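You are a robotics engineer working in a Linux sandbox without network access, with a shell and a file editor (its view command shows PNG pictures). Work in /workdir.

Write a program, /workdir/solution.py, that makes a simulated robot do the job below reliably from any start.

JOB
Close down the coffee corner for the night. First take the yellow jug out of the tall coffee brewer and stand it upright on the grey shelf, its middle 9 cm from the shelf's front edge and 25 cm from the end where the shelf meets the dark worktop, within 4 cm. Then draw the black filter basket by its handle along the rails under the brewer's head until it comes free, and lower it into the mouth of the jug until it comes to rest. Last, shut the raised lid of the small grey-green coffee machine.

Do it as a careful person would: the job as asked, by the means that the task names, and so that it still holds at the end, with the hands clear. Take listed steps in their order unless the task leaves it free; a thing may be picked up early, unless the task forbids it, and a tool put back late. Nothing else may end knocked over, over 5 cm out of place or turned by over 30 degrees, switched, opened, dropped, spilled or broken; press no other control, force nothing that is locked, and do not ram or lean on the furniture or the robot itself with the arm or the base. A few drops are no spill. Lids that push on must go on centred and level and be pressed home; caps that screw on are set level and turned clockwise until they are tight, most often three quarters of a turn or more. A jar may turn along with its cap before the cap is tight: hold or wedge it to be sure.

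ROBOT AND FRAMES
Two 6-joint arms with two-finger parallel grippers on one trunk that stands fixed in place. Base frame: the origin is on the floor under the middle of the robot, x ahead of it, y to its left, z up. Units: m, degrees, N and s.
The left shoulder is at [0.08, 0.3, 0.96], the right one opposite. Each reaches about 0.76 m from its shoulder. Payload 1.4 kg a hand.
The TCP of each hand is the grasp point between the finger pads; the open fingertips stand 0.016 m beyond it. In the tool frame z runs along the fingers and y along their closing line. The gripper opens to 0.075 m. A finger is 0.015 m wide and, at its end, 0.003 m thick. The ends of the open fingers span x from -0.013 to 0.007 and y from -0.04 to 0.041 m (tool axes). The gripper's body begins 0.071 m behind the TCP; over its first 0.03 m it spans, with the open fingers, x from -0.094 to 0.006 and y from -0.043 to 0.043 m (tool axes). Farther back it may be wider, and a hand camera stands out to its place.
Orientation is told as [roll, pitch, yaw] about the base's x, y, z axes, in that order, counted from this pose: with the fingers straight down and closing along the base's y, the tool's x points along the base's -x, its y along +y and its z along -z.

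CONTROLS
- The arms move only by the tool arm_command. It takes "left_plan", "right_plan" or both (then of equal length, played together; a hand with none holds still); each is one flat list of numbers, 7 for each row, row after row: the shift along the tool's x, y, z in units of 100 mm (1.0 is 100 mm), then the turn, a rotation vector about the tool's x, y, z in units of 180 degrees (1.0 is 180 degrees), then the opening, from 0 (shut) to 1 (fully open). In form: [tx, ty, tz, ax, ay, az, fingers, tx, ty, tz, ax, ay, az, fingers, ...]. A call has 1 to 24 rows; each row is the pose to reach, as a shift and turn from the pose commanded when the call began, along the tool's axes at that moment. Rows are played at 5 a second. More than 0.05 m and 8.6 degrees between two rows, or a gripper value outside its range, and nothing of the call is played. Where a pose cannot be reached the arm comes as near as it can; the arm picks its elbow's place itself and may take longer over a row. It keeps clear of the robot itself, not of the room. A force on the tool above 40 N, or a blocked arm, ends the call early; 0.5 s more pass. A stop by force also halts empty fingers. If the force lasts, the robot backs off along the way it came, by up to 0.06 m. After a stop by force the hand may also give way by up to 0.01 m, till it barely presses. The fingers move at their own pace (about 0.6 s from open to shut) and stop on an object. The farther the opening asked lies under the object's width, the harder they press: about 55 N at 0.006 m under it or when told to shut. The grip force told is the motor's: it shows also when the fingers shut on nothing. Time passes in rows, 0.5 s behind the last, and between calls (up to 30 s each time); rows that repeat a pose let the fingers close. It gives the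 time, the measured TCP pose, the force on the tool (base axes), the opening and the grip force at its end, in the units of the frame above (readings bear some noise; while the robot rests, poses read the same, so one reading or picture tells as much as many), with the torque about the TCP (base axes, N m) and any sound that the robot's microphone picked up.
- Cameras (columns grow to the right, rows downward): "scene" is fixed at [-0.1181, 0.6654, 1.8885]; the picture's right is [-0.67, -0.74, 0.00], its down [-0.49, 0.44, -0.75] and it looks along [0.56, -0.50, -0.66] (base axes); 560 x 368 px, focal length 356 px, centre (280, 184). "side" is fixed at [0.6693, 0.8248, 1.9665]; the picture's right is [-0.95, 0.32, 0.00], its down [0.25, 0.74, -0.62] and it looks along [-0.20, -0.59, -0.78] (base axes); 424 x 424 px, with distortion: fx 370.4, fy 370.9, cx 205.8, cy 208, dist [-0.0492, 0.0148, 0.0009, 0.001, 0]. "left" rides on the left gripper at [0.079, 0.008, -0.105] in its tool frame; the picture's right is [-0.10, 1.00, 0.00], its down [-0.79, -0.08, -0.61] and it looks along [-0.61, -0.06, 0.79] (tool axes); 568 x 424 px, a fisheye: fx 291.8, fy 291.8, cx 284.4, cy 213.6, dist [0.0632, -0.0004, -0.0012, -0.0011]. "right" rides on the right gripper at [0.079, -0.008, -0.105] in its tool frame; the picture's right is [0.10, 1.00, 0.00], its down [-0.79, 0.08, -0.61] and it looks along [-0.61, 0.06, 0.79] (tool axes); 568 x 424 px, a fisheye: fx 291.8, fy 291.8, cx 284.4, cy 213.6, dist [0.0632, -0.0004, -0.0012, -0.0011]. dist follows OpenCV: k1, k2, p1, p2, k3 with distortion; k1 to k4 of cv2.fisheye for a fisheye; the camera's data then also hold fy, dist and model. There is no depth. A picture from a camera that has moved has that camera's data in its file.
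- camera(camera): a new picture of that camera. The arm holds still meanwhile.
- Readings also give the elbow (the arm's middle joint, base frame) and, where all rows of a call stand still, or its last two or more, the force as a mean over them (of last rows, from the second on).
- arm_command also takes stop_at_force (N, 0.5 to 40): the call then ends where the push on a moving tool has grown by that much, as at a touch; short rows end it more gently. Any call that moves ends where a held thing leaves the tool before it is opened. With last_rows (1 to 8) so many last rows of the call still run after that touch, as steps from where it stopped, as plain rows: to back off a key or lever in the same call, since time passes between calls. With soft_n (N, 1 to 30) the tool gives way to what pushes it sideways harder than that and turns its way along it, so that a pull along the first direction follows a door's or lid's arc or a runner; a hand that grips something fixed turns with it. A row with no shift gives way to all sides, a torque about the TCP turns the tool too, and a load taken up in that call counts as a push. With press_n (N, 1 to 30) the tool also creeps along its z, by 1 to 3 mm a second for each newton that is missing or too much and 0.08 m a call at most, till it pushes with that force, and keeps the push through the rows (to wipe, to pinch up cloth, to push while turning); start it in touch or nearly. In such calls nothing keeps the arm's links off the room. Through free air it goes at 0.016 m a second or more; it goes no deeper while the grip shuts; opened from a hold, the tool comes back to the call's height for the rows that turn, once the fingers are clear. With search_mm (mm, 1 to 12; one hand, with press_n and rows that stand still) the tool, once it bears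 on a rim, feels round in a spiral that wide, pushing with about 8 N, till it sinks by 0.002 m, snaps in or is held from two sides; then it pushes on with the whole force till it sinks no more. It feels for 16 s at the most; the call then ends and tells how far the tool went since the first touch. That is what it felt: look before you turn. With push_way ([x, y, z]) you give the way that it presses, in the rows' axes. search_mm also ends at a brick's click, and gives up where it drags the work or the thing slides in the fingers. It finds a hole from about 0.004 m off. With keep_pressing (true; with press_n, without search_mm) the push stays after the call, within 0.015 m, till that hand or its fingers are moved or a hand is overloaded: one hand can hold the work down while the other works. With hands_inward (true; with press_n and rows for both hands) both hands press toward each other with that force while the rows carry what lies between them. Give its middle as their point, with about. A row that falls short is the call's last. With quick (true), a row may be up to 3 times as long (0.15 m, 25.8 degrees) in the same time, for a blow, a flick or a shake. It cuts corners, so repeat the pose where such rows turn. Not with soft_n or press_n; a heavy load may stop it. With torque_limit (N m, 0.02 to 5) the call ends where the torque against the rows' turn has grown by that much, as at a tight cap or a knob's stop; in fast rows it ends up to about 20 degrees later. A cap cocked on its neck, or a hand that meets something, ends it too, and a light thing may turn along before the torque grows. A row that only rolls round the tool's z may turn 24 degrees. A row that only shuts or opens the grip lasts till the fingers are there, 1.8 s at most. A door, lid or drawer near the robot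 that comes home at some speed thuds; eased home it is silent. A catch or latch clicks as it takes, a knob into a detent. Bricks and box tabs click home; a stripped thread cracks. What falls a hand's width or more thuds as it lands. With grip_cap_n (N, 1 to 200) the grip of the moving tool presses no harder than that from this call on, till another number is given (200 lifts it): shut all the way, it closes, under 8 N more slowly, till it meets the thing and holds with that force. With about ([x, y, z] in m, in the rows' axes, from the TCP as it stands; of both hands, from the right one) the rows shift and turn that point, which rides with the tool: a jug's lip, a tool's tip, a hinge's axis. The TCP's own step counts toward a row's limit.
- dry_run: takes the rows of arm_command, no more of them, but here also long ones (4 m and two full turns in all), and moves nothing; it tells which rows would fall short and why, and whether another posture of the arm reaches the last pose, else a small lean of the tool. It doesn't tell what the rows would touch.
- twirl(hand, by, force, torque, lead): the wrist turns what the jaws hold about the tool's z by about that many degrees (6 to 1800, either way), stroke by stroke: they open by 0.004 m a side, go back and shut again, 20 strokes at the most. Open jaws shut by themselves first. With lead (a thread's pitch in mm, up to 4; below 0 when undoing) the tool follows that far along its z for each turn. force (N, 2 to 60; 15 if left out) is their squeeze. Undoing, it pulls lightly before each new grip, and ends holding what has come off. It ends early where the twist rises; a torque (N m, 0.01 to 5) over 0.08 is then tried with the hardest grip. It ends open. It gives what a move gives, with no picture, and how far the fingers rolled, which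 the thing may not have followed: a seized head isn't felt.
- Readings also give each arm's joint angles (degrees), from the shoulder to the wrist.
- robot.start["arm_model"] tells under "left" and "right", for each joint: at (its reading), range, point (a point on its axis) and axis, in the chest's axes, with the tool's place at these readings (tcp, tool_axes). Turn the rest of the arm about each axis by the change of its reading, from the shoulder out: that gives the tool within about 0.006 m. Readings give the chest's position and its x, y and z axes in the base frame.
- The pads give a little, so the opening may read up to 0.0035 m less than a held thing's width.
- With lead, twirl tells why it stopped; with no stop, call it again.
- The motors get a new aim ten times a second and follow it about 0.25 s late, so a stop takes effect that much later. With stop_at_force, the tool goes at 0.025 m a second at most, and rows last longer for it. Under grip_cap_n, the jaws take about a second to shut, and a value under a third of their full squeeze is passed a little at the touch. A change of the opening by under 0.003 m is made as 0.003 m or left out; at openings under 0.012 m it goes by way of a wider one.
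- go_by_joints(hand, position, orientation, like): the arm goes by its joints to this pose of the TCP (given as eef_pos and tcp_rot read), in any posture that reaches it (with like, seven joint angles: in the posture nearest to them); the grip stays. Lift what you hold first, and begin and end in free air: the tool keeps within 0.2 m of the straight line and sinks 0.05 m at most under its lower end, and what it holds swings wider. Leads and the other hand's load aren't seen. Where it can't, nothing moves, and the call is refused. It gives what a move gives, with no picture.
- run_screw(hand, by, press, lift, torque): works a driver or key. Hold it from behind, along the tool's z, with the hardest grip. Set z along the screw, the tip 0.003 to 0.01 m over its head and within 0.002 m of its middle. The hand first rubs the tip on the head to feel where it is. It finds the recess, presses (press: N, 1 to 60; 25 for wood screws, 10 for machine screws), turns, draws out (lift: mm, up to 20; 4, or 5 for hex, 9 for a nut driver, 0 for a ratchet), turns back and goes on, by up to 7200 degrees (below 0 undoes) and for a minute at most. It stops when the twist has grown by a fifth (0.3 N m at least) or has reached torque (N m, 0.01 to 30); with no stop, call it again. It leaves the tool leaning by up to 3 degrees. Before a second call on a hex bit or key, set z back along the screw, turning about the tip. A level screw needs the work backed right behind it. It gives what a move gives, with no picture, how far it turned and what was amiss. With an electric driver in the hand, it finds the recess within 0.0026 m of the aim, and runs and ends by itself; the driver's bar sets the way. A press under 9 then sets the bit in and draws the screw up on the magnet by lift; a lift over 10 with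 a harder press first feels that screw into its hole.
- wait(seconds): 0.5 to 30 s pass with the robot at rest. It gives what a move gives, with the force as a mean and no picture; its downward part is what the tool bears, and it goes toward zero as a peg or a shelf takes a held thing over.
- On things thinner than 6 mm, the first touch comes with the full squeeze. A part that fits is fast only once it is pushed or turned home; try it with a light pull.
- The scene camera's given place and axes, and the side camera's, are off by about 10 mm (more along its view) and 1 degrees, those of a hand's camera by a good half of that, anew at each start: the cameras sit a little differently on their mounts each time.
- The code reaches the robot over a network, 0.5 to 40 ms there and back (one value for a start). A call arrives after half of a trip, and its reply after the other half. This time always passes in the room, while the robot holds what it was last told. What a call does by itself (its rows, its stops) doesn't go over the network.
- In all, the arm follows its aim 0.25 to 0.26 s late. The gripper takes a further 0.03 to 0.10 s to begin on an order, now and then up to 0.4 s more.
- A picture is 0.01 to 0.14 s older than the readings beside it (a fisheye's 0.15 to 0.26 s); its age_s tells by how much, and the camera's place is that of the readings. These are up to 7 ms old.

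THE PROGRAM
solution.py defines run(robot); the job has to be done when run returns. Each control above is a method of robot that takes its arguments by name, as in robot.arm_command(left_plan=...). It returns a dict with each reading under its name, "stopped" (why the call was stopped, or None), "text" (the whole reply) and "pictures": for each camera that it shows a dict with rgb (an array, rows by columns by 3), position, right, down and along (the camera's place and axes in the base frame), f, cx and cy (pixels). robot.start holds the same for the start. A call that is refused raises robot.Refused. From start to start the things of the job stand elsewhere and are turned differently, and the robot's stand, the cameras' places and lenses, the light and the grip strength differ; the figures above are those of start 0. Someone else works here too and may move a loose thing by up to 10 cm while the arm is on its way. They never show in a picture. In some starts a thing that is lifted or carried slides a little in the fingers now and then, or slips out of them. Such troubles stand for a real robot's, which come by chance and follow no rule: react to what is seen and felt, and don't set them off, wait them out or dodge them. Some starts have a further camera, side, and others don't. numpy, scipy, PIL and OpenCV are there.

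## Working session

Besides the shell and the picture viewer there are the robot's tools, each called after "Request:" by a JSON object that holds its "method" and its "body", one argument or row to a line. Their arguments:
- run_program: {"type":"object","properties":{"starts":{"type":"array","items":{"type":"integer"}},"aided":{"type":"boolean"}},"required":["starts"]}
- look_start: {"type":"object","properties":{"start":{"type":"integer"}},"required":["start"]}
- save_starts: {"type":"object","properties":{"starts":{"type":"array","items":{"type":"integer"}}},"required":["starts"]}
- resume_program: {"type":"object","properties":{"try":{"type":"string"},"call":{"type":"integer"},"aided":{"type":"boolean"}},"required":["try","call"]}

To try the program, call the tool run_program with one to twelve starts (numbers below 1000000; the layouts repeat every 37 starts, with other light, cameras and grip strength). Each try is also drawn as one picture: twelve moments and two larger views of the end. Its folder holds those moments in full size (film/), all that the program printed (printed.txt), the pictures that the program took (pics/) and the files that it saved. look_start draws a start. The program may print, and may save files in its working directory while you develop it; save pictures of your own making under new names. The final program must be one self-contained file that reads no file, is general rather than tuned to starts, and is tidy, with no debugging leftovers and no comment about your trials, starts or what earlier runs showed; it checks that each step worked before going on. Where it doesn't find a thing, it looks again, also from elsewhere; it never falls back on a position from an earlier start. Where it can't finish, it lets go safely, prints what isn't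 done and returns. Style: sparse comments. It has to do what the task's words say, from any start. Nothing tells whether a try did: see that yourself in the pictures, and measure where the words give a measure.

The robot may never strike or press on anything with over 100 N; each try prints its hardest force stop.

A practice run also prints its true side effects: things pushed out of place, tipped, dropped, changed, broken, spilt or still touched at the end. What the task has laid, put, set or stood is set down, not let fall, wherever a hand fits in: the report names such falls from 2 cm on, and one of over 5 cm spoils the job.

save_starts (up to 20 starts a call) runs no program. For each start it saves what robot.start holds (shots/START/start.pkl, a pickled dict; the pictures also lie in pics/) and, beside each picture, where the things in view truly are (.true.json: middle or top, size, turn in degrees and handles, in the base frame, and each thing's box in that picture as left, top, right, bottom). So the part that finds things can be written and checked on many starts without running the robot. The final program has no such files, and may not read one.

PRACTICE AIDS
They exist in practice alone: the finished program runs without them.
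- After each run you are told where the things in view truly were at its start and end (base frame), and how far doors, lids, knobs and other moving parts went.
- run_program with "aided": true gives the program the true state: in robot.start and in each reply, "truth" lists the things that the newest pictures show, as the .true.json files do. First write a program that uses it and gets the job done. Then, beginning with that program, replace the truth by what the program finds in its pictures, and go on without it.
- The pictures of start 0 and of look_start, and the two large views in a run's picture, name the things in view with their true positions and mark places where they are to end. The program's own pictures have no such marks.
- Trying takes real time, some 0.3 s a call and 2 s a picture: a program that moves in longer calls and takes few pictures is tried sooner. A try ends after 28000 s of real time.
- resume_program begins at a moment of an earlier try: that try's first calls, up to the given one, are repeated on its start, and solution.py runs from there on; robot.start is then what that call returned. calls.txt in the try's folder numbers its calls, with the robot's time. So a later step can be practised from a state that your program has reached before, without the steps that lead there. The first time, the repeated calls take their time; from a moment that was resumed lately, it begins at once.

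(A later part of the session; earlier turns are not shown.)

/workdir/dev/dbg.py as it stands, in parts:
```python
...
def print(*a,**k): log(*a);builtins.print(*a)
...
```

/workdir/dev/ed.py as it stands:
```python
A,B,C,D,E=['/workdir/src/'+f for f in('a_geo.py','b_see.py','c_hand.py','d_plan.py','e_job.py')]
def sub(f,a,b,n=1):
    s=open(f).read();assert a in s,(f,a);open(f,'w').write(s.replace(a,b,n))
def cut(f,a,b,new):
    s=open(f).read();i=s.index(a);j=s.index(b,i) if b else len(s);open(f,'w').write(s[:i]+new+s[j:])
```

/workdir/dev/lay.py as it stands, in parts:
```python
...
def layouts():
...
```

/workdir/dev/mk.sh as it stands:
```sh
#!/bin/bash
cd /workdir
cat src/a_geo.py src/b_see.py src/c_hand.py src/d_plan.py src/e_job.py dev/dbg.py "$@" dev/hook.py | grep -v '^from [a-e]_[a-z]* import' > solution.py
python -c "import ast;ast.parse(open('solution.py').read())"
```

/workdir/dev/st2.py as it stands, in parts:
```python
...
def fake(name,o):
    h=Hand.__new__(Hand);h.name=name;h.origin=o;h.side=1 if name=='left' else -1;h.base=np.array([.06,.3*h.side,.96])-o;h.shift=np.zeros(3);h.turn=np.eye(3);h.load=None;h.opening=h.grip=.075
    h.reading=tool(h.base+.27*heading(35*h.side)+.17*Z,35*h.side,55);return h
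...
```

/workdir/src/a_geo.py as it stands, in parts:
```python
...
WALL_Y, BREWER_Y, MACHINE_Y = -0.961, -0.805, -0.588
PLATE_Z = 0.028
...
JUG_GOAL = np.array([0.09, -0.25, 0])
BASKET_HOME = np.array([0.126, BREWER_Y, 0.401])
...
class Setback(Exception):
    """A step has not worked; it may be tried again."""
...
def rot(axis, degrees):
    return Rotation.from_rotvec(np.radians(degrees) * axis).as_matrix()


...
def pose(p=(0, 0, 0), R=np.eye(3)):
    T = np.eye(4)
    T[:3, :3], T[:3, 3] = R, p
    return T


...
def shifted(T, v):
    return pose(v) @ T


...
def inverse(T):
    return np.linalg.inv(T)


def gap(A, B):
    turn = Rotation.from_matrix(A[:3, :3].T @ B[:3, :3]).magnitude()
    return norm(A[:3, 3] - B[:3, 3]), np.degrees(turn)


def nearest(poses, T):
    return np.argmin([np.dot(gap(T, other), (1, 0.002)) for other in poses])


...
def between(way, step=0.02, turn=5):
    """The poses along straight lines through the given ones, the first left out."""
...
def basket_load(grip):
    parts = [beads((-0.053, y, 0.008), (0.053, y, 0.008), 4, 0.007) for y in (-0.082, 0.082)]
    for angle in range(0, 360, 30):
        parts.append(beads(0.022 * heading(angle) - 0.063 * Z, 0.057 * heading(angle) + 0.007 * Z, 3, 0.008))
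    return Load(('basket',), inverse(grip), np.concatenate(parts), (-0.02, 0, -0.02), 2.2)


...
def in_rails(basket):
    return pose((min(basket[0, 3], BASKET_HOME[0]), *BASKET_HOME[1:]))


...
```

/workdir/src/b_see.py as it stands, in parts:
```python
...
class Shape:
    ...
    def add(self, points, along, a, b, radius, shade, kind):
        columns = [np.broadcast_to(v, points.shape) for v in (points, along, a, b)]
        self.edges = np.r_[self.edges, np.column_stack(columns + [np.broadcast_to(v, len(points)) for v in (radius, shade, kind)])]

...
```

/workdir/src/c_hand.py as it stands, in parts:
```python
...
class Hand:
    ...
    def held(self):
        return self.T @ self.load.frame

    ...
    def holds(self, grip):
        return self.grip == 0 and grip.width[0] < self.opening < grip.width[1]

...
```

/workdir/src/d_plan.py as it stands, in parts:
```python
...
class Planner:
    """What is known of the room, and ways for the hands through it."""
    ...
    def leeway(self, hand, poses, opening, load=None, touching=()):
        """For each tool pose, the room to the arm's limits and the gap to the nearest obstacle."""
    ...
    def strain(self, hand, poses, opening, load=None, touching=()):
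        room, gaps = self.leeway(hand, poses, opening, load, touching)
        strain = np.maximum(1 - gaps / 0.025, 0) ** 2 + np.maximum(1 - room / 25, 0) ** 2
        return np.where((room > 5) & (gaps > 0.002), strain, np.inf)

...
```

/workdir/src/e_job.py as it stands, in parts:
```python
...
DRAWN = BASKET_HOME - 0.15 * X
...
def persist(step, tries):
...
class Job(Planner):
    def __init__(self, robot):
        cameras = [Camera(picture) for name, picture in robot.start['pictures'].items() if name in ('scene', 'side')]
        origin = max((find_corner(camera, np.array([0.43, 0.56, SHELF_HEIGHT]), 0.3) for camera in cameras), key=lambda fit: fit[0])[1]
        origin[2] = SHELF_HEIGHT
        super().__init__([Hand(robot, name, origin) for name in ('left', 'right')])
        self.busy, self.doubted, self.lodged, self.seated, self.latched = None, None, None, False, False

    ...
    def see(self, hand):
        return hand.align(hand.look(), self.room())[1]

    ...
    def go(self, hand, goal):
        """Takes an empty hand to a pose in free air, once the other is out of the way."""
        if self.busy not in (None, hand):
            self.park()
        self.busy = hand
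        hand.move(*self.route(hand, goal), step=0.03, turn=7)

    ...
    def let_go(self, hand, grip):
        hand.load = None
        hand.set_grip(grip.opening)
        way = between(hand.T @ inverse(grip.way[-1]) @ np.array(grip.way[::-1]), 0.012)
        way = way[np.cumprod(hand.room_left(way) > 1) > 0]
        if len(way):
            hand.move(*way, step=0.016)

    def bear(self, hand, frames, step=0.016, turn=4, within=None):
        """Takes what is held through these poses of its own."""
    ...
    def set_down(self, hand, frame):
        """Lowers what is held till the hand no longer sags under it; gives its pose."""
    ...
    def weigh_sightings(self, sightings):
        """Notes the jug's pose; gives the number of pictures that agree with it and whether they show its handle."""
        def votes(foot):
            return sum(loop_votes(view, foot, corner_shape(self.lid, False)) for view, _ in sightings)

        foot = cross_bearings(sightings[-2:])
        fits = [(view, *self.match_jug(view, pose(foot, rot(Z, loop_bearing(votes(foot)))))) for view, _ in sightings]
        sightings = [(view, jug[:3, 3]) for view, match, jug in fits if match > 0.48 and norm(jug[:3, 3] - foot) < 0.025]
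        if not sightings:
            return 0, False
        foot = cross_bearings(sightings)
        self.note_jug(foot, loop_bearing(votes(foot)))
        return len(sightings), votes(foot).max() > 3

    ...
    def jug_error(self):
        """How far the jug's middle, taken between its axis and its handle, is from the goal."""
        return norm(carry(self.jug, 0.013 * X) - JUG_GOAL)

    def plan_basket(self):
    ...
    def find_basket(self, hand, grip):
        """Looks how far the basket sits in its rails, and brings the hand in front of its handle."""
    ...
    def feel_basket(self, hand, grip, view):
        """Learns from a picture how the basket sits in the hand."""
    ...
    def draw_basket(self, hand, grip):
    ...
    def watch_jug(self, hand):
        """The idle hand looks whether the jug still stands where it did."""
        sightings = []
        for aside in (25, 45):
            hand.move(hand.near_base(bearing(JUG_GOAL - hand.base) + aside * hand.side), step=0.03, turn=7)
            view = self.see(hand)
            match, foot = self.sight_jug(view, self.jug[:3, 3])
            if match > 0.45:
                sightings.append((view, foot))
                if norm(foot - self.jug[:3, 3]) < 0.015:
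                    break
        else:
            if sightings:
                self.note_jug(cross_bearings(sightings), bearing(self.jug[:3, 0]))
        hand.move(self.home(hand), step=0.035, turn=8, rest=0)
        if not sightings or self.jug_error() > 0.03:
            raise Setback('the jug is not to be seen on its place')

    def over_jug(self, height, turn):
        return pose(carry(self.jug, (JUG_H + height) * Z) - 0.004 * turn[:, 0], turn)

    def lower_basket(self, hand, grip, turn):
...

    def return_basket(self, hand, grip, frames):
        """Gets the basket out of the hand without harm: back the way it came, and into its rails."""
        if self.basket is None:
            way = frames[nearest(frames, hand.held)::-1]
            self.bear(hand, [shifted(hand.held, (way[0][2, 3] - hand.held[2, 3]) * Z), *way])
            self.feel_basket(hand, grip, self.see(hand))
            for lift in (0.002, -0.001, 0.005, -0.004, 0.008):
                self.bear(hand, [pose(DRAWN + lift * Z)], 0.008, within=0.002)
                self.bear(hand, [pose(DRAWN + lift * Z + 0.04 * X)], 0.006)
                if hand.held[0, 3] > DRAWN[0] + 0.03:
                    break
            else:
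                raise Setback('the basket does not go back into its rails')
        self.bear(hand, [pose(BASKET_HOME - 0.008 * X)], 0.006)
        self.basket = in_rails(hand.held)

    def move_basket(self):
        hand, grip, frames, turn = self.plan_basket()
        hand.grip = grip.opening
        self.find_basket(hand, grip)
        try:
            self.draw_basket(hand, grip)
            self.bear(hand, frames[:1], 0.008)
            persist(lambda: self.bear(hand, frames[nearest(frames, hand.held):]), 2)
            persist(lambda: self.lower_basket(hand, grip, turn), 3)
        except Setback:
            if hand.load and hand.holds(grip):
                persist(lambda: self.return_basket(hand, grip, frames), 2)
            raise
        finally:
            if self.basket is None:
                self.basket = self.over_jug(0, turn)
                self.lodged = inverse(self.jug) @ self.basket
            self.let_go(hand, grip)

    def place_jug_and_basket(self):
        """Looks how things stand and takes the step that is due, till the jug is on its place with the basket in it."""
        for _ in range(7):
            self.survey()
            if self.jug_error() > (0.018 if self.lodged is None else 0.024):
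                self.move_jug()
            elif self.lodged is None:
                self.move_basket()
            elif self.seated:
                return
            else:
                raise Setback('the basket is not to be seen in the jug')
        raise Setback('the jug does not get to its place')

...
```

```bash
cd /workdir; for s in 82 1; do awk '/-- draw_basket/{c++} c>=1' runs/022_start$s/log.txt | head -36 | tail -28| cut -c1-190;  echo; done
```

```text
74 err [0.7 0.7 5.5] 1.0 left p [-0.141 -0.805  0.403] az,dip [ -0.1 -21. ] lag [  2.4  -1.  -11.3] F [0.5, -0.8, -2.0] open 0.0216 56.1
75   fit basket 0.54 [-0.021 -0.802  0.409] yaw 1.0 tilt 1.7 toward 157 | was [-0.023 -0.805  0.409] | truth [-0.02  -0.802  0.405] yaw 1.0 tilt 2
76 err [ 2.6 -4.  -1. ] 1.3 left p [-0.142 -0.81   0.397] az,dip [ -2.  -20.2] lag [  4.4  -5.3 -17.4] F [0.3, -6.3, 0.9] open 0.0216 56.2
77 err [ 2.1 -5.   1.1] 1.5 left p [-0.143 -0.811  0.359] az,dip [ -2.2 -20. ] lag [  3.7  -5.4 -15.4] F [0.5, -5.1, -0.5] open 0.0216 55.9
80 err [-2.4 -3.7 -1.5] 0.9 left p [-0.026 -0.172  0.301] az,dip [ -8.2 -19.2] lag [ -0.5  -4.9 -14.8] F [-1.9, -2.6, -0.4] open 0.0216 56.2
-- lower_basket t 149.6
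81 err [0.2 0.7 1. ] 0.7 left p [-0.026 -0.204  0.303] az,dip [  8.5 -19.1] lag [  3.7   1.5 -15.2] F [1.4, 3.7, 0.5] open 0.0216 56.6
82 err [-0.6  0.6  0. ] 1.3 left p [-0.026 -0.204  0.257] az,dip [  8.7 -18.5] lag [  1.8   0.6 -15.9] F [-0.7, 0.0, 0.9] open 0.0216 56.0
  !! lower_basket TEST
Trying again, as TEST.
-- lower_basket t 152.8
  !! lower_basket TEST
Trying again, as TEST.
-- lower_basket t 152.8
  !! lower_basket TEST
85 err [0.9 2.7 4.9] 1.2 left p [-0.144 -0.803  0.363] az,dip [ -2.  -20.5] lag [  2.5   2.3 -11.6] F [1.8, 6.2, 0.1] open 0.0216 56.2
86 align left 0.73 shift [ 9.2 17.8  0. ] turn [ 0.2 -1.8  0.2]
86   fit basket 0.61 [-0.024 -0.803  0.347] yaw -0.6 tilt 8.6 toward -2 | was [-0.022 -0.802  0.367] | truth [-0.028 -0.804  0.353] yaw -1.0 tilt 8
87 err [-1.2  2.4  5.7] 0.7 left p [-0.145 -0.804  0.406] az,dip [ -0.8 -29.6] lag [  2.1  -0.2 -11.5] F [-0.7, 3.8, -1.7] open 0.0216 56.4
88 trim left p [-0.144 -0.805  0.403] az,dip [ -0.7 -29.5] lag [ 1.8  1.  -8.8] F [0.3, 1.8, -0.4] open 0.0216 56.6
89 trim left p [-0.144 -0.806  0.402] az,dip [ -0.8 -29.5] lag [ 1.2  1.3 -7. ] F [-0.2, 0.3, 0.4] open 0.0216 56.2
90 err [-21.   -3.5  -0.8] 0.7 left p [-0.125 -0.809  0.399] az,dip [ -1.5 -28.8] lag [-17.3  -5.7 -18.2] F [-11.7, 0.6, -5.0] open 0.0216 56.0
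91 err [-0.8  3.   7. ] 0.8 left p [-0.144 -0.803  0.404] az,dip [ -0.7 -29.6] lag [  2.5   0.5 -10.2] F [0.5, 1.0, -1.7] open 0.0216 55.9
92 trim left p [-0.144 -0.805  0.4  ] az,dip [ -0.6 -29.6] lag [ 1.9  1.9 -7. ] F [0.7, 0.1, -0.3] open 0.0216 55.7
93 trim left p [-0.144 -0.807  0.398] az,dip [ -1.  -29.5] lag [ 1.4  1.2 -6.6] F [-0.1, -1.9, 0.2] open 0.0216 56.2
94 err [-0.2 -4.4 -5.9] 1.2 left p [-0.104 -0.81   0.391] az,dip [ -1.6 -29.3] lag [  3.5  -6.5 -23.3] F [-0.6, -0.3, -3.1] open 0.0216 56.2
95 err [-1.1  2.5 -7.8] 2.1 left p [-0.003 -0.803  0.39 ] az,dip [  0.1 -27.3] lag [  3.9  -0.1 -26.5] F [-4.2, 5.9, -5.9] open 0.0216 56.0
-- let_go t 184.3

79   fit basket 0.64 [-0.024 -0.803  0.399] yaw -0.1 tilt 0.7 toward 61 | was [-0.025 -0.804  0.398] | truth [-0.026 -0.803  0.401] yaw 0.0 tilt 1
80 err [-0.3  1.3 -3.9] 1.5 right p [-0.144 -0.805  0.395] az,dip [ 0.8 -8.5] lag [  3.1   3.1 -13.4] F [-1.0, 1.6, -1.7] open 0.0216 56.9
81 err [-1.6 -2.1 -1.4] 1.5 right p [-0.145 -0.808  0.358] az,dip [ 0.6 -8.4] lag [  1.5  -0.7 -11.3] F [-1.4, 2.7, -0.8] open 0.0216 57.5
83 err [-4.7 -5.1  4.5] 0.8 right p [ 0.013 -0.311  0.308] az,dip [46.9 -8.8] lag [ -1.    0.2 -21.8] F [-5.1, -7.5, 0.3] open 0.0216 57.3
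-- lower_basket t 157.2
84 err [ -0.5   2.1 -13.8] 2.3 right p [ 0.02  -0.312  0.29 ] az,dip [50.4 -7.1] lag [  3.2   7.3 -40.2] F [2.4, 4.0, 0.5] open 0.0216 57.1
85 err [ -0.1   1.9 -14.5] 2.9 right p [ 0.021 -0.312  0.244] az,dip [50.5 -6.5] lag [  2.6   5.6 -41.1] F [2.7, 6.9, 0.5] open 0.0216 57.4
  !! lower_basket TEST
Trying again, as TEST.
-- lower_basket t 159.9
  !! lower_basket TEST
Trying again, as TEST.
-- lower_basket t 159.9
  !! lower_basket TEST
88 err [-0.3 -0.7 -5.5] 1.5 right p [-0.144 -0.807  0.354] az,dip [ 0.5 -8.5] lag [  2.8   0.7 -15.4] F [-0.8, 2.4, -0.5] open 0.0216 56.8
89 align right 0.64 shift [-13.4   3.3  -2.3] turn [ 1.6 -0.3  0.7]
89   fit basket 0.68 [-0.028 -0.805  0.356] yaw -0.4 tilt 1.3 toward 79 | was [-0.028 -0.805  0.356] | truth [-0.027 -0.806  0.357] yaw 0.0 tilt 1
90 err [-1.6 -0.8 -4.3] 1.2 right p [-0.145 -0.807  0.397] az,dip [ 0.6 -8.9] lag [  2.    1.  -14.1] F [0.3, 1.0, 0.0] open 0.0216 57.1
91 trim right p [-0.143 -0.807  0.402] az,dip [ 0.8 -9.4] lag [  2.1   0.7 -13.6] F [-0.9, 1.0, -0.6] open 0.0216 56.5
92 err [-26.9  -4.1  10.3] 3.3 right p [-0.13  -0.81   0.412] az,dip [  2.6 -10.7] lag [-22.2  -2.3  -2. ] F [-21.6, 4.8, -5.9] open 0.0218 57.4
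93 err [-0.8 -0.2 -1.8] 1.2 right p [-0.144 -0.807  0.396] az,dip [ 1.2 -8.7] lag [  2.8   1.6 -11.7] F [1.2, -0.9, 0.6] open 0.0216 57.7
94 trim right p [-0.144 -0.806  0.397] az,dip [ 0.4 -9.6] lag [  2.5   1.8 -12.5] F [1.3, -1.4, 1.8] open 0.0216 57.0
95 err [-2.2 -0.5 -7.9] 2.1 right p [-0.106 -0.807  0.39 ] az,dip [ 0.7 -7.8] lag [  2.5   1.2 -20.2] F [-2.2, 1.5, -4.9] open 0.0216 57.1
96 err [ -2.8  -0.7 -10. ] 2.5 right p [-0.004 -0.807  0.389] az,dip [ 0.7 -7.2] lag [  3.1   0.5 -26.2] F [-3.5, 0.1, -4.0] open 0.0216 57.5
-- let_go t 188.1
  SOUND 97 ['heard: thud, thud, thud']
97 grip 0.048 right p [-0.004 -0.806  0.403] az,dip [  0.7 -10.2] lag [  2.9   1.1 -12.3] F [-1.2, 0.8, -4.0] open 0.0475 0.0
98 err [0.2 1.7 4.3] 1.0 right p [-0.058 -0.805  0.398] az,dip [  0.9 -11. ] lag [0.2 1.7 4.3] F [1.9, -1.5, 3.0] open 0.0475 0.2
```

```bash
cd /workdir; cat > /tmp/e.py <<'EOF'
import sys; sys.path.insert(0,'dev')
from ed import *
cut(E,"    def return_basket","    def move_basket",'''    def rest_basket(self, hand, frames):
        """Gets the basket out of the hand without harm: back along its rails, or else onto the brewer's plate."""
        if self.basket is not None:
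            self.bear(hand, [pose(BASKET_HOME - 0.008 * X)], 0.006)
            self.basket = in_rails(hand.held)
            return
        way = frames[nearest(frames, hand.held)::-1]
        self.bear(hand, [shifted(hand.held, (way[0][2, 3] - hand.held[2, 3]) * Z), *way])
        for lean in range(0, 41, 5):
            way = [hand.held] + [pose((x, BREWER_Y, z), rot(Y, lean)) for x, z in ((0, 0.25), (0.11, 0.14), (0.11, PLATE_Z + 0.08))]
            if np.isfinite(self.strain(hand, between(way) @ inverse(hand.load.frame), 0.02, hand.load)).all():
                break
        self.bear(hand, way[1:])
        self.set_down(hand, shifted(way[-1], -0.012 * Z))

''')
sub(E,"persist(lambda: self.return_basket(hand, grip, frames), 2)","self.rest_basket(hand, frames)")
sub(E,"""        if not sightings or self.jug_error() > 0.03:
            raise Setback('the jug is not to be seen on its place')
""","""        if not sightings:
            raise Setback('the jug is not to be seen on the shelf')
""")
EOF
python /tmp/e.py; cat > dev/t5.py <<'EOF'
from st2 import *
from e_job import *
seen=set()
for s,(o,J,yaw) in enumerate(layouts()):
    key=tuple(np.round(o[:2],2))
    if key in seen: continue
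    seen.add(key)
    P=Job.__new__(Job);Planner.__init__(P,[fake('left',o),fake('right',o)]);P.busy=P.lodged=None
    P.jug=pose(JUG_GOAL,rot(Z,120))
    h,g,fr,turn=P.plan_basket();load=basket_load(g.way[-1]);P.basket=None
    ok=[]
    for lean in range(0,41,5):
        way=[fr[0]]+[pose((x, BREWER_Y, z), rot(Y, lean)) for x, z in ((0, 0.25), (0.11, 0.14), (0.11, PLATE_Z + 0.08))]
        r,gp=P.leeway(h,between(way)@inverse(load.frame),.02,load);ok.append((lean,round(r.min()),round(1000*gp.min())))
    print(s,key,h.name,ok)
EOF
cd dev; python t5.py
```

```text
0 (np.float64(0.44), np.float64(0.67)) left [(0, -1, -1000), (5, 14, 31), (10, 12, 31), (15, 11, 31), (20, 10, 31), (25, 6, 31), (30, -24, -1000), (35, -50, -1000), (40, -74, -1000)]
1 (np.float64(0.44), np.float64(0.57)) right [(0, 16, 31), (5, 21, 31), (10, 28, 31), (15, 30, 31), (20, 31, 31), (25, 31, 31), (30, 29, 32), (35, 20, 32), (40, 11, 31)]
3 (np.float64(0.44), np.float64(0.47)) right [(0, 18, 31), (5, 24, 31), (10, 24, 31), (15, 24, 31), (20, 25, 31), (25, 25, 31), (30, 23, 32), (35, 14, 32), (40, 3, 17)]
16 (np.float64(0.44), np.float64(0.52)) right [(0, 18, 31), (5, 20, 31), (10, 21, 31), (15, 21, 31), (20, 22, 31), (25, 22, 31), (30, 23, 32), (35, 14, 32), (40, 4, 18)]
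18 (np.float64(0.44), np.float64(0.62)) left [(0, 26, 31), (5, 27, 31), (10, 28, 31), (15, 29, 31), (20, 30, 31), (25, 30, 31), (30, 31, 32), (35, 31, 31), (40, 25, 25)]
21 (np.float64(0.39), np.float64(0.52)) right [(0, 0, 31), (5, 5, 31), (10, 12, 31), (15, 13, 31), (20, 13, 31), (25, 13, 31), (30, 13, 32), (35, 13, 32), (40, 10, 32)]
```

```bash
cd /workdir; cat > /tmp/e.py <<'EOF'
import sys; sys.path.insert(0,'dev')
from ed import *
cut(E,"        way = frames[nearest(frames, hand.held)::-1]\n        self.bear(hand, [shifted(hand.held, (way","    def move_basket",'''        back = frames[nearest(frames, hand.held)::-1]
        down = [pose((x, BREWER_Y, z)) for x, z in ((0, 0.25), (0.11, 0.14), (0.11, PLATE_Z + 0.08))]
        self.bear(hand, [shifted(hand.held, (back[0][2, 3] - hand.held[2, 3]) * Z), *back, *down])
        self.set_down(hand, shifted(down[-1], -0.012 * Z))

''')
EOF
python /tmp/e.py; cat > dev/p5.py <<'EOF'
def _lb2(s,hand,grip,turn): raise Setback('TEST')
Job.lower_basket=_lb2
_p=persist
def persist(step,n): return _p(step,2 if n==8 else n)
EOF
dev/mk.sh dev/p5.py
```

```text
(no output)
```

Request:
{"method": "run_program", "body": {
  "starts": [82,21],
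  "aided": true
}}

```text
start 82: the program ran to its end; ended at 203 s after 101 calls; force stops 0; side effects: none; picture: runs/023_start82/film.png
truly, at the start (base frame, m): yellow coffee jug middle [0.561, -0.13, 1.023], turned -77.0 degrees; coffee shelf top [0.55, 0.3, 0.9], turned -90.0 degrees; mesh filter basket middle [0.524, -0.135, 1.273], turned -90.0 degrees; coffee pad machine lid middle [0.637, 0.082, 1.251], turned to 60.0 degrees (shut 0.0, open 95.0); filter coffee brewer plug middle [0.51, -0.275, 1.0], turned -180.0 degrees; coffee pad machine brew button middle [0.516, 0.082, 1.1], slid to -0.0 (shut 0.0, open 0.004); steel airpot middle [0.684, 0.266, 1.052], turned -152.0 degrees; coffee pad machine middle [0.647, 0.082, 1.035], turned -90.0 degrees; kitchen roll middle [0.765, 0.4, 1.027], turned -90.0 degrees; pad machine water tank middle [0.742, 0.082, 1.038], turned -90.0 degrees
truly, at the end (base frame, m): yellow coffee jug middle [0.524, 0.41, 0.995], turned -104.0 degrees; coffee shelf top [0.55, 0.3, 0.9], turned -90.0 degrees; mesh filter basket middle [0.049, -0.42, 0.034], turned 7.0 degrees; coffee pad machine lid middle [0.637, 0.082, 1.251], turned to 60.0 degrees (shut 0.0, open 95.0); filter coffee brewer plug middle [0.51, -0.275, 1.0], turned -180.0 degrees; filter coffee brewer cord middle [0.525, -0.253, 0.922]; filter coffee brewer brew button middle [0.464, -0.197, 1.392], slid to -0.0 (shut 0.0, open 0.004)
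truly, parts that move: coffee pad machine lid turns from 0 (shut) to 95 (open) degrees: 60 at the start, 60 to 60 on the way, 60 at the end; coffee pad machine brew button slides from 0 (shut) to 4 (open) mm: -0 at the start, -0 to -0 on the way, -0 at the end; steel airpot lid turns from 0 (shut) to 105 (open) degrees: -0 at the start, -0 to -0 on the way, -0 at the end; steel airpot pump button slides from 0 (shut) to 32 (open) mm: -0 at the start, -0 to -0 on the way, -0 at the end; filter coffee brewer brew button slides from 0 (shut) to 4 (open) mm: -0 at the start, -0 to -0 on the way, -0 at the end; filter coffee brewer tank lid turns from 0 (shut) to 100 (open) degrees: -0 at the start, -0 to -0 on the way, -0 at the end
SURVEY [ 0.113 -0.773] -78 truth [ 0.115 -0.775  0.028] yaw -77.0 tilt 0
PLAN right loop az,dip [ 4. 10.] roll 0.0 G [ 0.108 -0.006  0.126] -> yaw -118
SURVEY [ 0.058 -0.8  ] -106 truth [ 0.058 -0.8    0.028] yaw -106.0 tilt 0
PLAN left loop az,dip [-16.5   0. ] roll 0.0 G [0.109 0.006 0.125] -> yaw -106
SURVEY [ 0.091 -0.235] -104 truth [ 0.09  -0.235  0.   ] yaw -104.0 tilt 0
PLAN left handle az,dip [  0. -20.] roll 0.0 G [-0.119  0.    -0.002] -> yaw 0
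Trying again, as TEST.
Trying again, as TEST.
Trying again, as TEST.
  SOUND 91 ['heard: thud']
SURVEY [ 0.091 -0.235] -105 truth [ 0.09  -0.235  0.   ] yaw -104.0 tilt 0
Giving up, as the basket is not to be seen in the jug. Not done: lowering the basket into the jug; shutting the lid.

start 21: the program ran to its end; ended at 153 s after 73 calls; force stops 0; side effects: filter basket on the floor; picture: runs/023_start21/film.png
truly, at the start (base frame, m): yellow coffee jug middle [0.525, -0.259, 1.023], turned -96.0 degrees; coffee shelf top [0.5, 0.15, 0.9], turned -90.0 degrees; mesh filter basket middle [0.474, -0.285, 1.273], turned -90.0 degrees; coffee pad machine lid middle [0.587, -0.068, 1.251], turned to 60.0 degrees (shut 0.0, open 95.0); filter coffee brewer cord middle [0.475, -0.403, 0.922]; filter coffee brewer plug middle [0.46, -0.425, 1.0], turned -180.0 degrees; coffee pad machine brew button middle [0.466, -0.068, 1.1], slid to -0.0 (shut 0.0, open 0.004); coffee pad machine middle [0.597, -0.068, 1.035], turned -90.0 degrees; steel airpot middle [0.634, 0.116, 1.052], turned -152.0 degrees; kitchen roll middle [0.715, 0.25, 1.027], turned -90.0 degrees
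truly, at the end (base frame, m): yellow coffee jug middle [0.482, 0.251, 0.995], turned -93.0 degrees; coffee shelf top [0.5, 0.15, 0.9], turned -90.0 degrees; mesh filter basket middle [0.286, -0.481, 0.043], turned 159.0 degrees; coffee pad machine lid middle [0.587, -0.068, 1.251], turned to 60.0 degrees (shut 0.0, open 95.0); filter coffee brewer plug middle [0.46, -0.425, 1.0], turned -180.0 degrees; filter coffee brewer brew button middle [0.414, -0.347, 1.392], slid to -0.0 (shut 0.0, open 0.004); filter coffee brewer cord middle [0.475, -0.403, 0.922]; coffee pad machine brew button middle [0.466, -0.068, 1.1], slid to -0.0 (shut 0.0, open 0.004); filter coffee brewer tank lid middle [0.544, -0.285, 1.453], turned to -0.0 degrees (shut 0.0, open 100.0); kitchen roll middle [0.715, 0.25, 1.027], turned -90.0 degrees
truly, parts that move: coffee pad machine lid turns from 0 (shut) to 95 (open) degrees: 60 at the start, 60 to 60 on the way, 60 at the end; coffee pad machine brew button slides from 0 (shut) to 4 (open) mm: -0 at the start, -0 to -0 on the way, -0 at the end; steel airpot lid turns from 0 (shut) to 105 (open) degrees: -0 at the start, -0 to -0 on the way, -0 at the end; steel airpot pump button slides from 0 (shut) to 32 (open) mm: -0 at the start, -0 to -0 on the way, -0 at the end; filter coffee brewer brew button slides from 0 (shut) to 4 (open) mm: -0 at the start, -0 to -0 on the way, -0 at the end; filter coffee brewer tank lid turns from 0 (shut) to 100 (open) degrees: -0 at the start, -0 to -0 on the way, -0 at the end
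SURVEY [ 0.137 -0.753] -94 truth [ 0.138 -0.753  0.028] yaw -96.0 tilt 0
PLAN right loop az,dip [15.5 10. ] roll 0.0 G [0.107 0.006 0.124] -> yaw -94
SURVEY [ 0.094 -0.243] -93 truth [ 0.093 -0.243  0.   ] yaw -93.0 tilt 0
PLAN right handle az,dip [ 0. 15.] roll 0.0 G [-0.119  0.    -0.002] -> yaw 50
Trying again, as TEST.
Trying again, as TEST.
Trying again, as TEST.
  SOUND 63 ['heard: thud']
SURVEY [ 0.094 -0.243] -93 truth [ 0.093 -0.243  0.   ] yaw -93.0 tilt 0
Giving up, as the basket is not to be seen in the jug. Not done: lowering the basket into the jug; shutting the lid.
```

```bash
cd /workdir; cat > /tmp/e.py <<'EOF'
import sys; sys.path.insert(0,'dev')
from ed import *
cut(E,"    def rest_basket","    def place_jug_and_basket",'''    def enter_rails(self, hand, grip):
        """Feels for the slots with the basket's ears, which must go in and then bear it."""
        self.feel_basket(hand, grip, self.see(hand))
        entered = pose(DRAWN + 0.04 * X)
        for lift in (0.007, 0.01, 0.004, 0.013, 0.007):
            self.bear(hand, [pose(DRAWN + lift * Z)], 0.008, within=0.003)
            self.bear(hand, [shifted(entered, lift * Z), shifted(entered, -0.02 * Z)], 0.002)
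            if gap(hand.held, entered)[0] < 0.009:
                return
            self.bear(hand, [pose(DRAWN - 0.02 * Z)], 0.008)
        raise Setback('the basket does not go back into its rails')

    def return_basket(self, hand, grip, frames):
        """The basket cannot stand by itself, so it goes back the way it came."""
        if self.basket is None:
            back = frames[nearest(frames, hand.held)::-1]
            self.bear(hand, [shifted(hand.held, (back[0][2, 3] - hand.held[2, 3]) * Z), *back])
            self.enter_rails(hand, grip)
        self.bear(hand, [pose(DRAWN + 0.04 * X), pose(BASKET_HOME - 0.008 * X)], 0.006)
        self.basket = in_rails(hand.held)

    def release_basket(self, hand, grip, turn):
        if self.basket is None:
            self.basket = self.over_jug(0, turn)
            self.lodged = inverse(self.jug) @ self.basket
        self.let_go(hand, grip)

    def move_basket(self):
        hand, grip, frames, turn = self.plan_basket()
        hand.grip = grip.opening
        self.find_basket(hand, grip)
        try:
            self.draw_basket(hand, grip)
            self.bear(hand, frames[:1], 0.008)
            persist(lambda: self.bear(hand, frames[nearest(frames, hand.held):]), 2)
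            persist(lambda: self.lower_basket(hand, grip, turn), 3)
        except Setback:
            if hand.load and hand.holds(grip):
                self.return_basket(hand, grip, frames)
            self.release_basket(hand, grip, turn)
            raise
        self.release_basket(hand, grip, turn)

''')
sub(E,"""            self.enter_rails(hand, grip)
        self.bear(hand, [pose(DRAWN + 0.04 * X), pose(BASKET_HOME - 0.008 * X)], 0.006)
""","""            self.enter_rails(hand, grip)
        self.bear(hand, [in_rails(hand.held), pose(BASKET_HOME - 0.008 * X)], 0.006)
""")
sub(E,"""        if self.busy not in (None, hand):
""","""        if self.busy and self.busy.load:
            raise Setback(f'the {self.busy.load.names[0]} cannot be put down safely')
        if self.busy not in (None, hand):
""")
EOF
python /tmp/e.py; cat > dev/p5.py <<'EOF'
def _lb2(s,hand,grip,turn): raise Setback('TEST')
Job.lower_basket=_lb2
_p=persist
def persist(step,n): return _p(step,3 if n==8 else 1 if n==3 else n)
EOF
dev/mk.sh dev/p5.py
```

```text
(no output)
```

Request:
{"method": "run_program", "body": {
  "starts": [82,1,18],
  "aided": true
}}

```text
start 82: the program ran to its end; ended at 304 s after 139 calls; force stops 0; side effects: filter basket is still touched; picture: runs/024_start82/film.png
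truly, at the start (base frame, m): yellow coffee jug middle [0.561, -0.13, 1.023], turned -77.0 degrees; coffee shelf top [0.55, 0.3, 0.9], turned -90.0 degrees; mesh filter basket middle [0.524, -0.135, 1.273], turned -90.0 degrees; coffee pad machine lid middle [0.637, 0.082, 1.251], turned to 60.0 degrees (shut 0.0, open 95.0); filter coffee brewer plug middle [0.51, -0.275, 1.0], turned -180.0 degrees; coffee pad machine brew button middle [0.516, 0.082, 1.1], slid to -0.0 (shut 0.0, open 0.004); steel airpot middle [0.684, 0.266, 1.052], turned -152.0 degrees; coffee pad machine middle [0.647, 0.082, 1.035], turned -90.0 degrees; kitchen roll middle [0.765, 0.4, 1.027], turned -90.0 degrees; pad machine water tank middle [0.742, 0.082, 1.038], turned -90.0 degrees
truly, at the end (base frame, m): yellow coffee jug middle [0.52, 0.41, 0.995], turned -116.0 degrees; coffee shelf top [0.55, 0.3, 0.9], turned -90.0 degrees; mesh filter basket middle [0.372, -0.118, 1.252], turned -79.0 degrees; coffee pad machine lid middle [0.637, 0.082, 1.251], turned to 60.0 degrees (shut 0.0, open 95.0); filter coffee brewer brew button middle [0.464, -0.197, 1.392], slid to -0.0 (shut 0.0, open 0.004); filter coffee brewer tank lid middle [0.594, -0.135, 1.453], turned to -0.0 degrees (shut 0.0, open 100.0); filter coffee brewer plug middle [0.51, -0.275, 1.0], turned -180.0 degrees; coffee pad machine brew button middle [0.516, 0.082, 1.1], slid to -0.0 (shut 0.0, open 0.004); filter coffee brewer cord middle [0.525, -0.253, 0.922]
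truly, parts that move: coffee pad machine lid turns from 0 (shut) to 95 (open) degrees: 60 at the start, 60 to 60 on the way, 60 at the end; coffee pad machine brew button slides from 0 (shut) to 4 (open) mm: -0 at the start, -0 to -0 on the way, -0 at the end; steel airpot lid turns from 0 (shut) to 105 (open) degrees: -0 at the start, -0 to -0 on the way, -0 at the end; steel airpot pump button slides from 0 (shut) to 32 (open) mm: -0 at the start, -0 to -0 on the way, -0 at the end; filter coffee brewer brew button slides from 0 (shut) to 4 (open) mm: -0 at the start, -0 to -0 on the way, -0 at the end; filter coffee brewer tank lid turns from 0 (shut) to 100 (open) degrees: -0 at the start, -0 to -0 on the way, -0 at the end
SURVEY [ 0.113 -0.773] -76 truth [ 0.115 -0.775  0.028] yaw -77.0 tilt 0
PLAN right loop az,dip [ 5.5 10. ] roll 0.0 G [ 0.108 -0.006  0.126] -> yaw -116
SURVEY [ 0.06  -0.802] -110 truth [ 0.061 -0.803  0.028] yaw -110.0 tilt 0
PLAN left loop az,dip [-9.5  0. ] roll 0.0 G [0.108 0.006 0.125] -> yaw -120
SURVEY [ 0.093 -0.237] -114 truth [ 0.091 -0.237  0.   ] yaw -116.0 tilt 0
PLAN left handle az,dip [  0. -20.] roll 0.0 G [-0.119  0.    -0.002] -> yaw 0
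Trying again, as TEST.
SURVEY [ 0.093 -0.237] -115 truth [ 0.091 -0.237  0.   ] yaw -116.0 tilt 0
PLAN left handle az,dip [-50.   0.] roll 1.0 G [-0.123  0.     0.   ] -> yaw 30
Trying again, as the basket does not go back into its rails.
Giving up, as the basket cannot be put down safely. Not done: lowering the basket into the jug; shutting the lid.
Trying again, as the basket cannot be put down safely.
The hands are not drawn back, as the basket cannot be put down safely.

start 1: the program ran to its end; ended at 322 s after 157 calls; force stops 0; side effects: none; picture: runs/024_start1/film.png
truly, at the start (base frame, m): yellow coffee jug middle [0.56, -0.227, 1.023], turned 25.0 degrees; coffee shelf top [0.55, 0.2, 0.9], turned -90.0 degrees; mesh filter basket middle [0.524, -0.235, 1.273], turned -90.0 degrees; coffee pad machine lid middle [0.637, -0.018, 1.251], turned to 60.0 degrees (shut 0.0, open 95.0); filter coffee brewer cord middle [0.525, -0.353, 0.922]; filter coffee brewer plug middle [0.51, -0.375, 1.0], turned -180.0 degrees; steel airpot middle [0.684, 0.166, 1.052], turned -152.0 degrees; kitchen roll middle [0.765, 0.3, 1.027], turned -90.0 degrees; coffee pad machine brew button middle [0.516, -0.018, 1.1], slid to -0.0 (shut 0.0, open 0.004); coffee pad machine middle [0.647, -0.018, 1.035], turned -90.0 degrees
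truly, at the end (base frame, m): yellow coffee jug middle [0.52, 0.319, 0.995], turned 119.0 degrees; coffee shelf top [0.55, 0.2, 0.9], turned -90.0 degrees; mesh filter basket middle [0.508, -0.238, 1.273], turned -90.0 degrees; coffee pad machine lid middle [0.637, -0.018, 1.251], turned to 60.0 degrees (shut 0.0, open 95.0); filter coffee brewer plug middle [0.51, -0.375, 1.0], turned -180.0 degrees; filter coffee brewer brew button middle [0.464, -0.297, 1.392], slid to -0.0 (shut 0.0, open 0.004); filter coffee brewer cord middle [0.525, -0.353, 0.922]
truly, parts that move: coffee pad machine lid turns from 0 (shut) to 95 (open) degrees: 60 at the start, 60 to 60 on the way, 60 at the end; coffee pad machine brew button slides from 0 (shut) to 4 (open) mm: -0 at the start, -0 to -0 on the way, -0 at the end; filter coffee brewer brew button slides from 0 (shut) to 4 (open) mm: -0 at the start, -0 to -0 on the way, -0 at the end; filter coffee brewer tank lid turns from 0 (shut) to 100 (open) degrees: -0 at the start, -0 to -0 on the way, -0 at the end; steel airpot lid turns from 0 (shut) to 105 (open) degrees: -0 at the start, -0 to -0 on the way, -0 at the end; steel airpot pump button slides from 0 (shut) to 32 (open) mm: -0 at the start, -0 to -0 on the way, -0 at the end
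SURVEY [ 0.095 -0.808] 27 truth [ 0.096 -0.808  0.028] yaw 25.0 tilt 0
PLAN right rim az,dip [-3. 20.] roll 0.0 G [0.038 0.049 0.184] -> yaw 87
  STOP 29 stopped in row 7 (right hand): the held thing left the tool; the commanded pose is now the measured one
Trying again, as the right arm was stopped (stopped in row 7 (right hand): the held thing left the tool; the commanded pose is now the measured one).
SURVEY [ 0.068 -0.805] 27 truth [ 0.069 -0.806  0.028] yaw 30.0 tilt 0
PLAN right rim az,dip [-23.  20.] roll 0.0 G [0.052 0.033 0.184] -> yaw 107
SURVEY [ 0.063 -0.802] 110 truth [ 0.064 -0.801  0.028] yaw 110.0 tilt 0
PLAN left loop az,dip [-30.5   0. ] roll 0.0 G [ 0.104 -0.004  0.125] -> yaw 116
SURVEY [ 0.094 -0.275] 120 truth [ 0.093 -0.274  0.   ] yaw 119.0 tilt 0
PLAN right handle az,dip [0. 0.] roll 0.0 G [-0.119  0.    -0.002] -> yaw 40
Trying again, as TEST.
SURVEY [ 0.094 -0.275] 120 truth [ 0.093 -0.274  0.   ] yaw 119.0 tilt 0
PLAN right handle az,dip [0. 0.] roll 0.0 G [-0.119  0.    -0.002] -> yaw 40
Giving up, as TEST. Not done: lowering the basket into the jug; shutting the lid.

start 18: the program ran to its end; ended at 259 s after 136 calls; force stops 0; side effects: filter basket is still touched; picture: runs/024_start18/film.png
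truly, at the start (base frame, m): yellow coffee jug middle [0.599, -0.176, 1.023], turned 59.0 degrees; coffee shelf top [0.55, 0.25, 0.9], turned -90.0 degrees; mesh filter basket middle [0.524, -0.185, 1.273], turned -90.0 degrees; coffee pad machine lid middle [0.637, 0.032, 1.251], turned to 60.0 degrees (shut 0.0, open 95.0); filter coffee brewer plug middle [0.51, -0.325, 1.0], turned -180.0 degrees; steel airpot middle [0.684, 0.216, 1.052], turned -152.0 degrees; coffee pad machine brew button middle [0.516, 0.032, 1.1], slid to -0.0 (shut 0.0, open 0.004); coffee pad machine middle [0.647, 0.032, 1.035], turned -90.0 degrees; kitchen roll middle [0.765, 0.35, 1.027], turned -90.0 degrees
truly, at the end (base frame, m): yellow coffee jug middle [0.52, 0.381, 0.995], turned 160.0 degrees; coffee shelf top [0.55, 0.25, 0.9], turned -90.0 degrees; mesh filter basket middle [0.376, -0.192, 1.246], turned -94.0 degrees; coffee pad machine lid middle [0.643, 0.035, 1.251], turned to 59.9 degrees (shut 0.0, open 95.0); filter coffee brewer brew button middle [0.464, -0.247, 1.392], slid to -0.0 (shut 0.0, open 0.004); filter coffee brewer plug middle [0.51, -0.325, 1.0], turned -180.0 degrees; filter coffee brewer tank lid middle [0.594, -0.185, 1.453], turned to -0.0 degrees (shut 0.0, open 100.0); coffee pad machine brew button middle [0.523, 0.035, 1.1], slid to -0.0 (shut 0.0, open 0.004); filter coffee brewer cord middle [0.525, -0.303, 0.922]
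truly, parts that move: coffee pad machine lid turns from 0 (shut) to 95 (open) degrees: 60 at the start, 59.9 to 60 on the way, 59.9 at the end; coffee pad machine brew button slides from 0 (shut) to 4 (open) mm: -0 at the start, -0 to -0 on the way, -0 at the end; steel airpot lid turns from 0 (shut) to 105 (open) degrees: -0 at the start, -0 to -0 on the way, -0 at the end; filter coffee brewer brew button slides from 0 (shut) to 4 (open) mm: -0 at the start, -0 to -0 on the way, -0 at the end; filter coffee brewer tank lid turns from 0 (shut) to 100 (open) degrees: -0 at the start, -0 to -0 on the way, -0 at the end; steel airpot pump button slides from 0 (shut) to 32 (open) mm: -0 at the start, -0 to -0 on the way, -0 at the end
SURVEY [ 0.143 -0.818] 58 truth [ 0.146 -0.818  0.028] yaw 59.0 tilt 0
PLAN right rim az,dip [-1.5 15. ] roll 0.0 G [-0.049 -0.038  0.187] -> yaw 75
SURVEY [ 0.064 -0.796] 57 truth [ 0.065 -0.796  0.028] yaw 55.0 tilt 0
PLAN right loop az,dip [-13.   0.] roll 0.0 G [0.107 0.006 0.125] -> yaw 134
SURVEY [ 0.065 -0.808] 132 truth [ 0.061 -0.81   0.028] yaw 131.0 tilt 0
PLAN left loop az,dip [-48.   0.] roll 0.0 G [0.103 0.    0.125] -> yaw 162
SURVEY [ 0.103 -0.249] 159 truth [ 0.097 -0.251  0.   ] yaw 160.0 tilt 0
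PLAN left handle az,dip [-60.   0.] roll 1.0 G [-0.123  0.     0.   ] -> yaw 30
Trying again, as the basket does not go back into its rails.
Trying again, as the basket cannot be put down safely.
Giving up, as the basket cannot be put down safely. Not done: lowering the basket into the jug; shutting the lid.
Trying again, as the basket cannot be put down safely.
The hands are not drawn back, as the basket cannot be put down safely.
```

```bash
cd /workdir; dev/mk.sh
```

```text
(no output)
```

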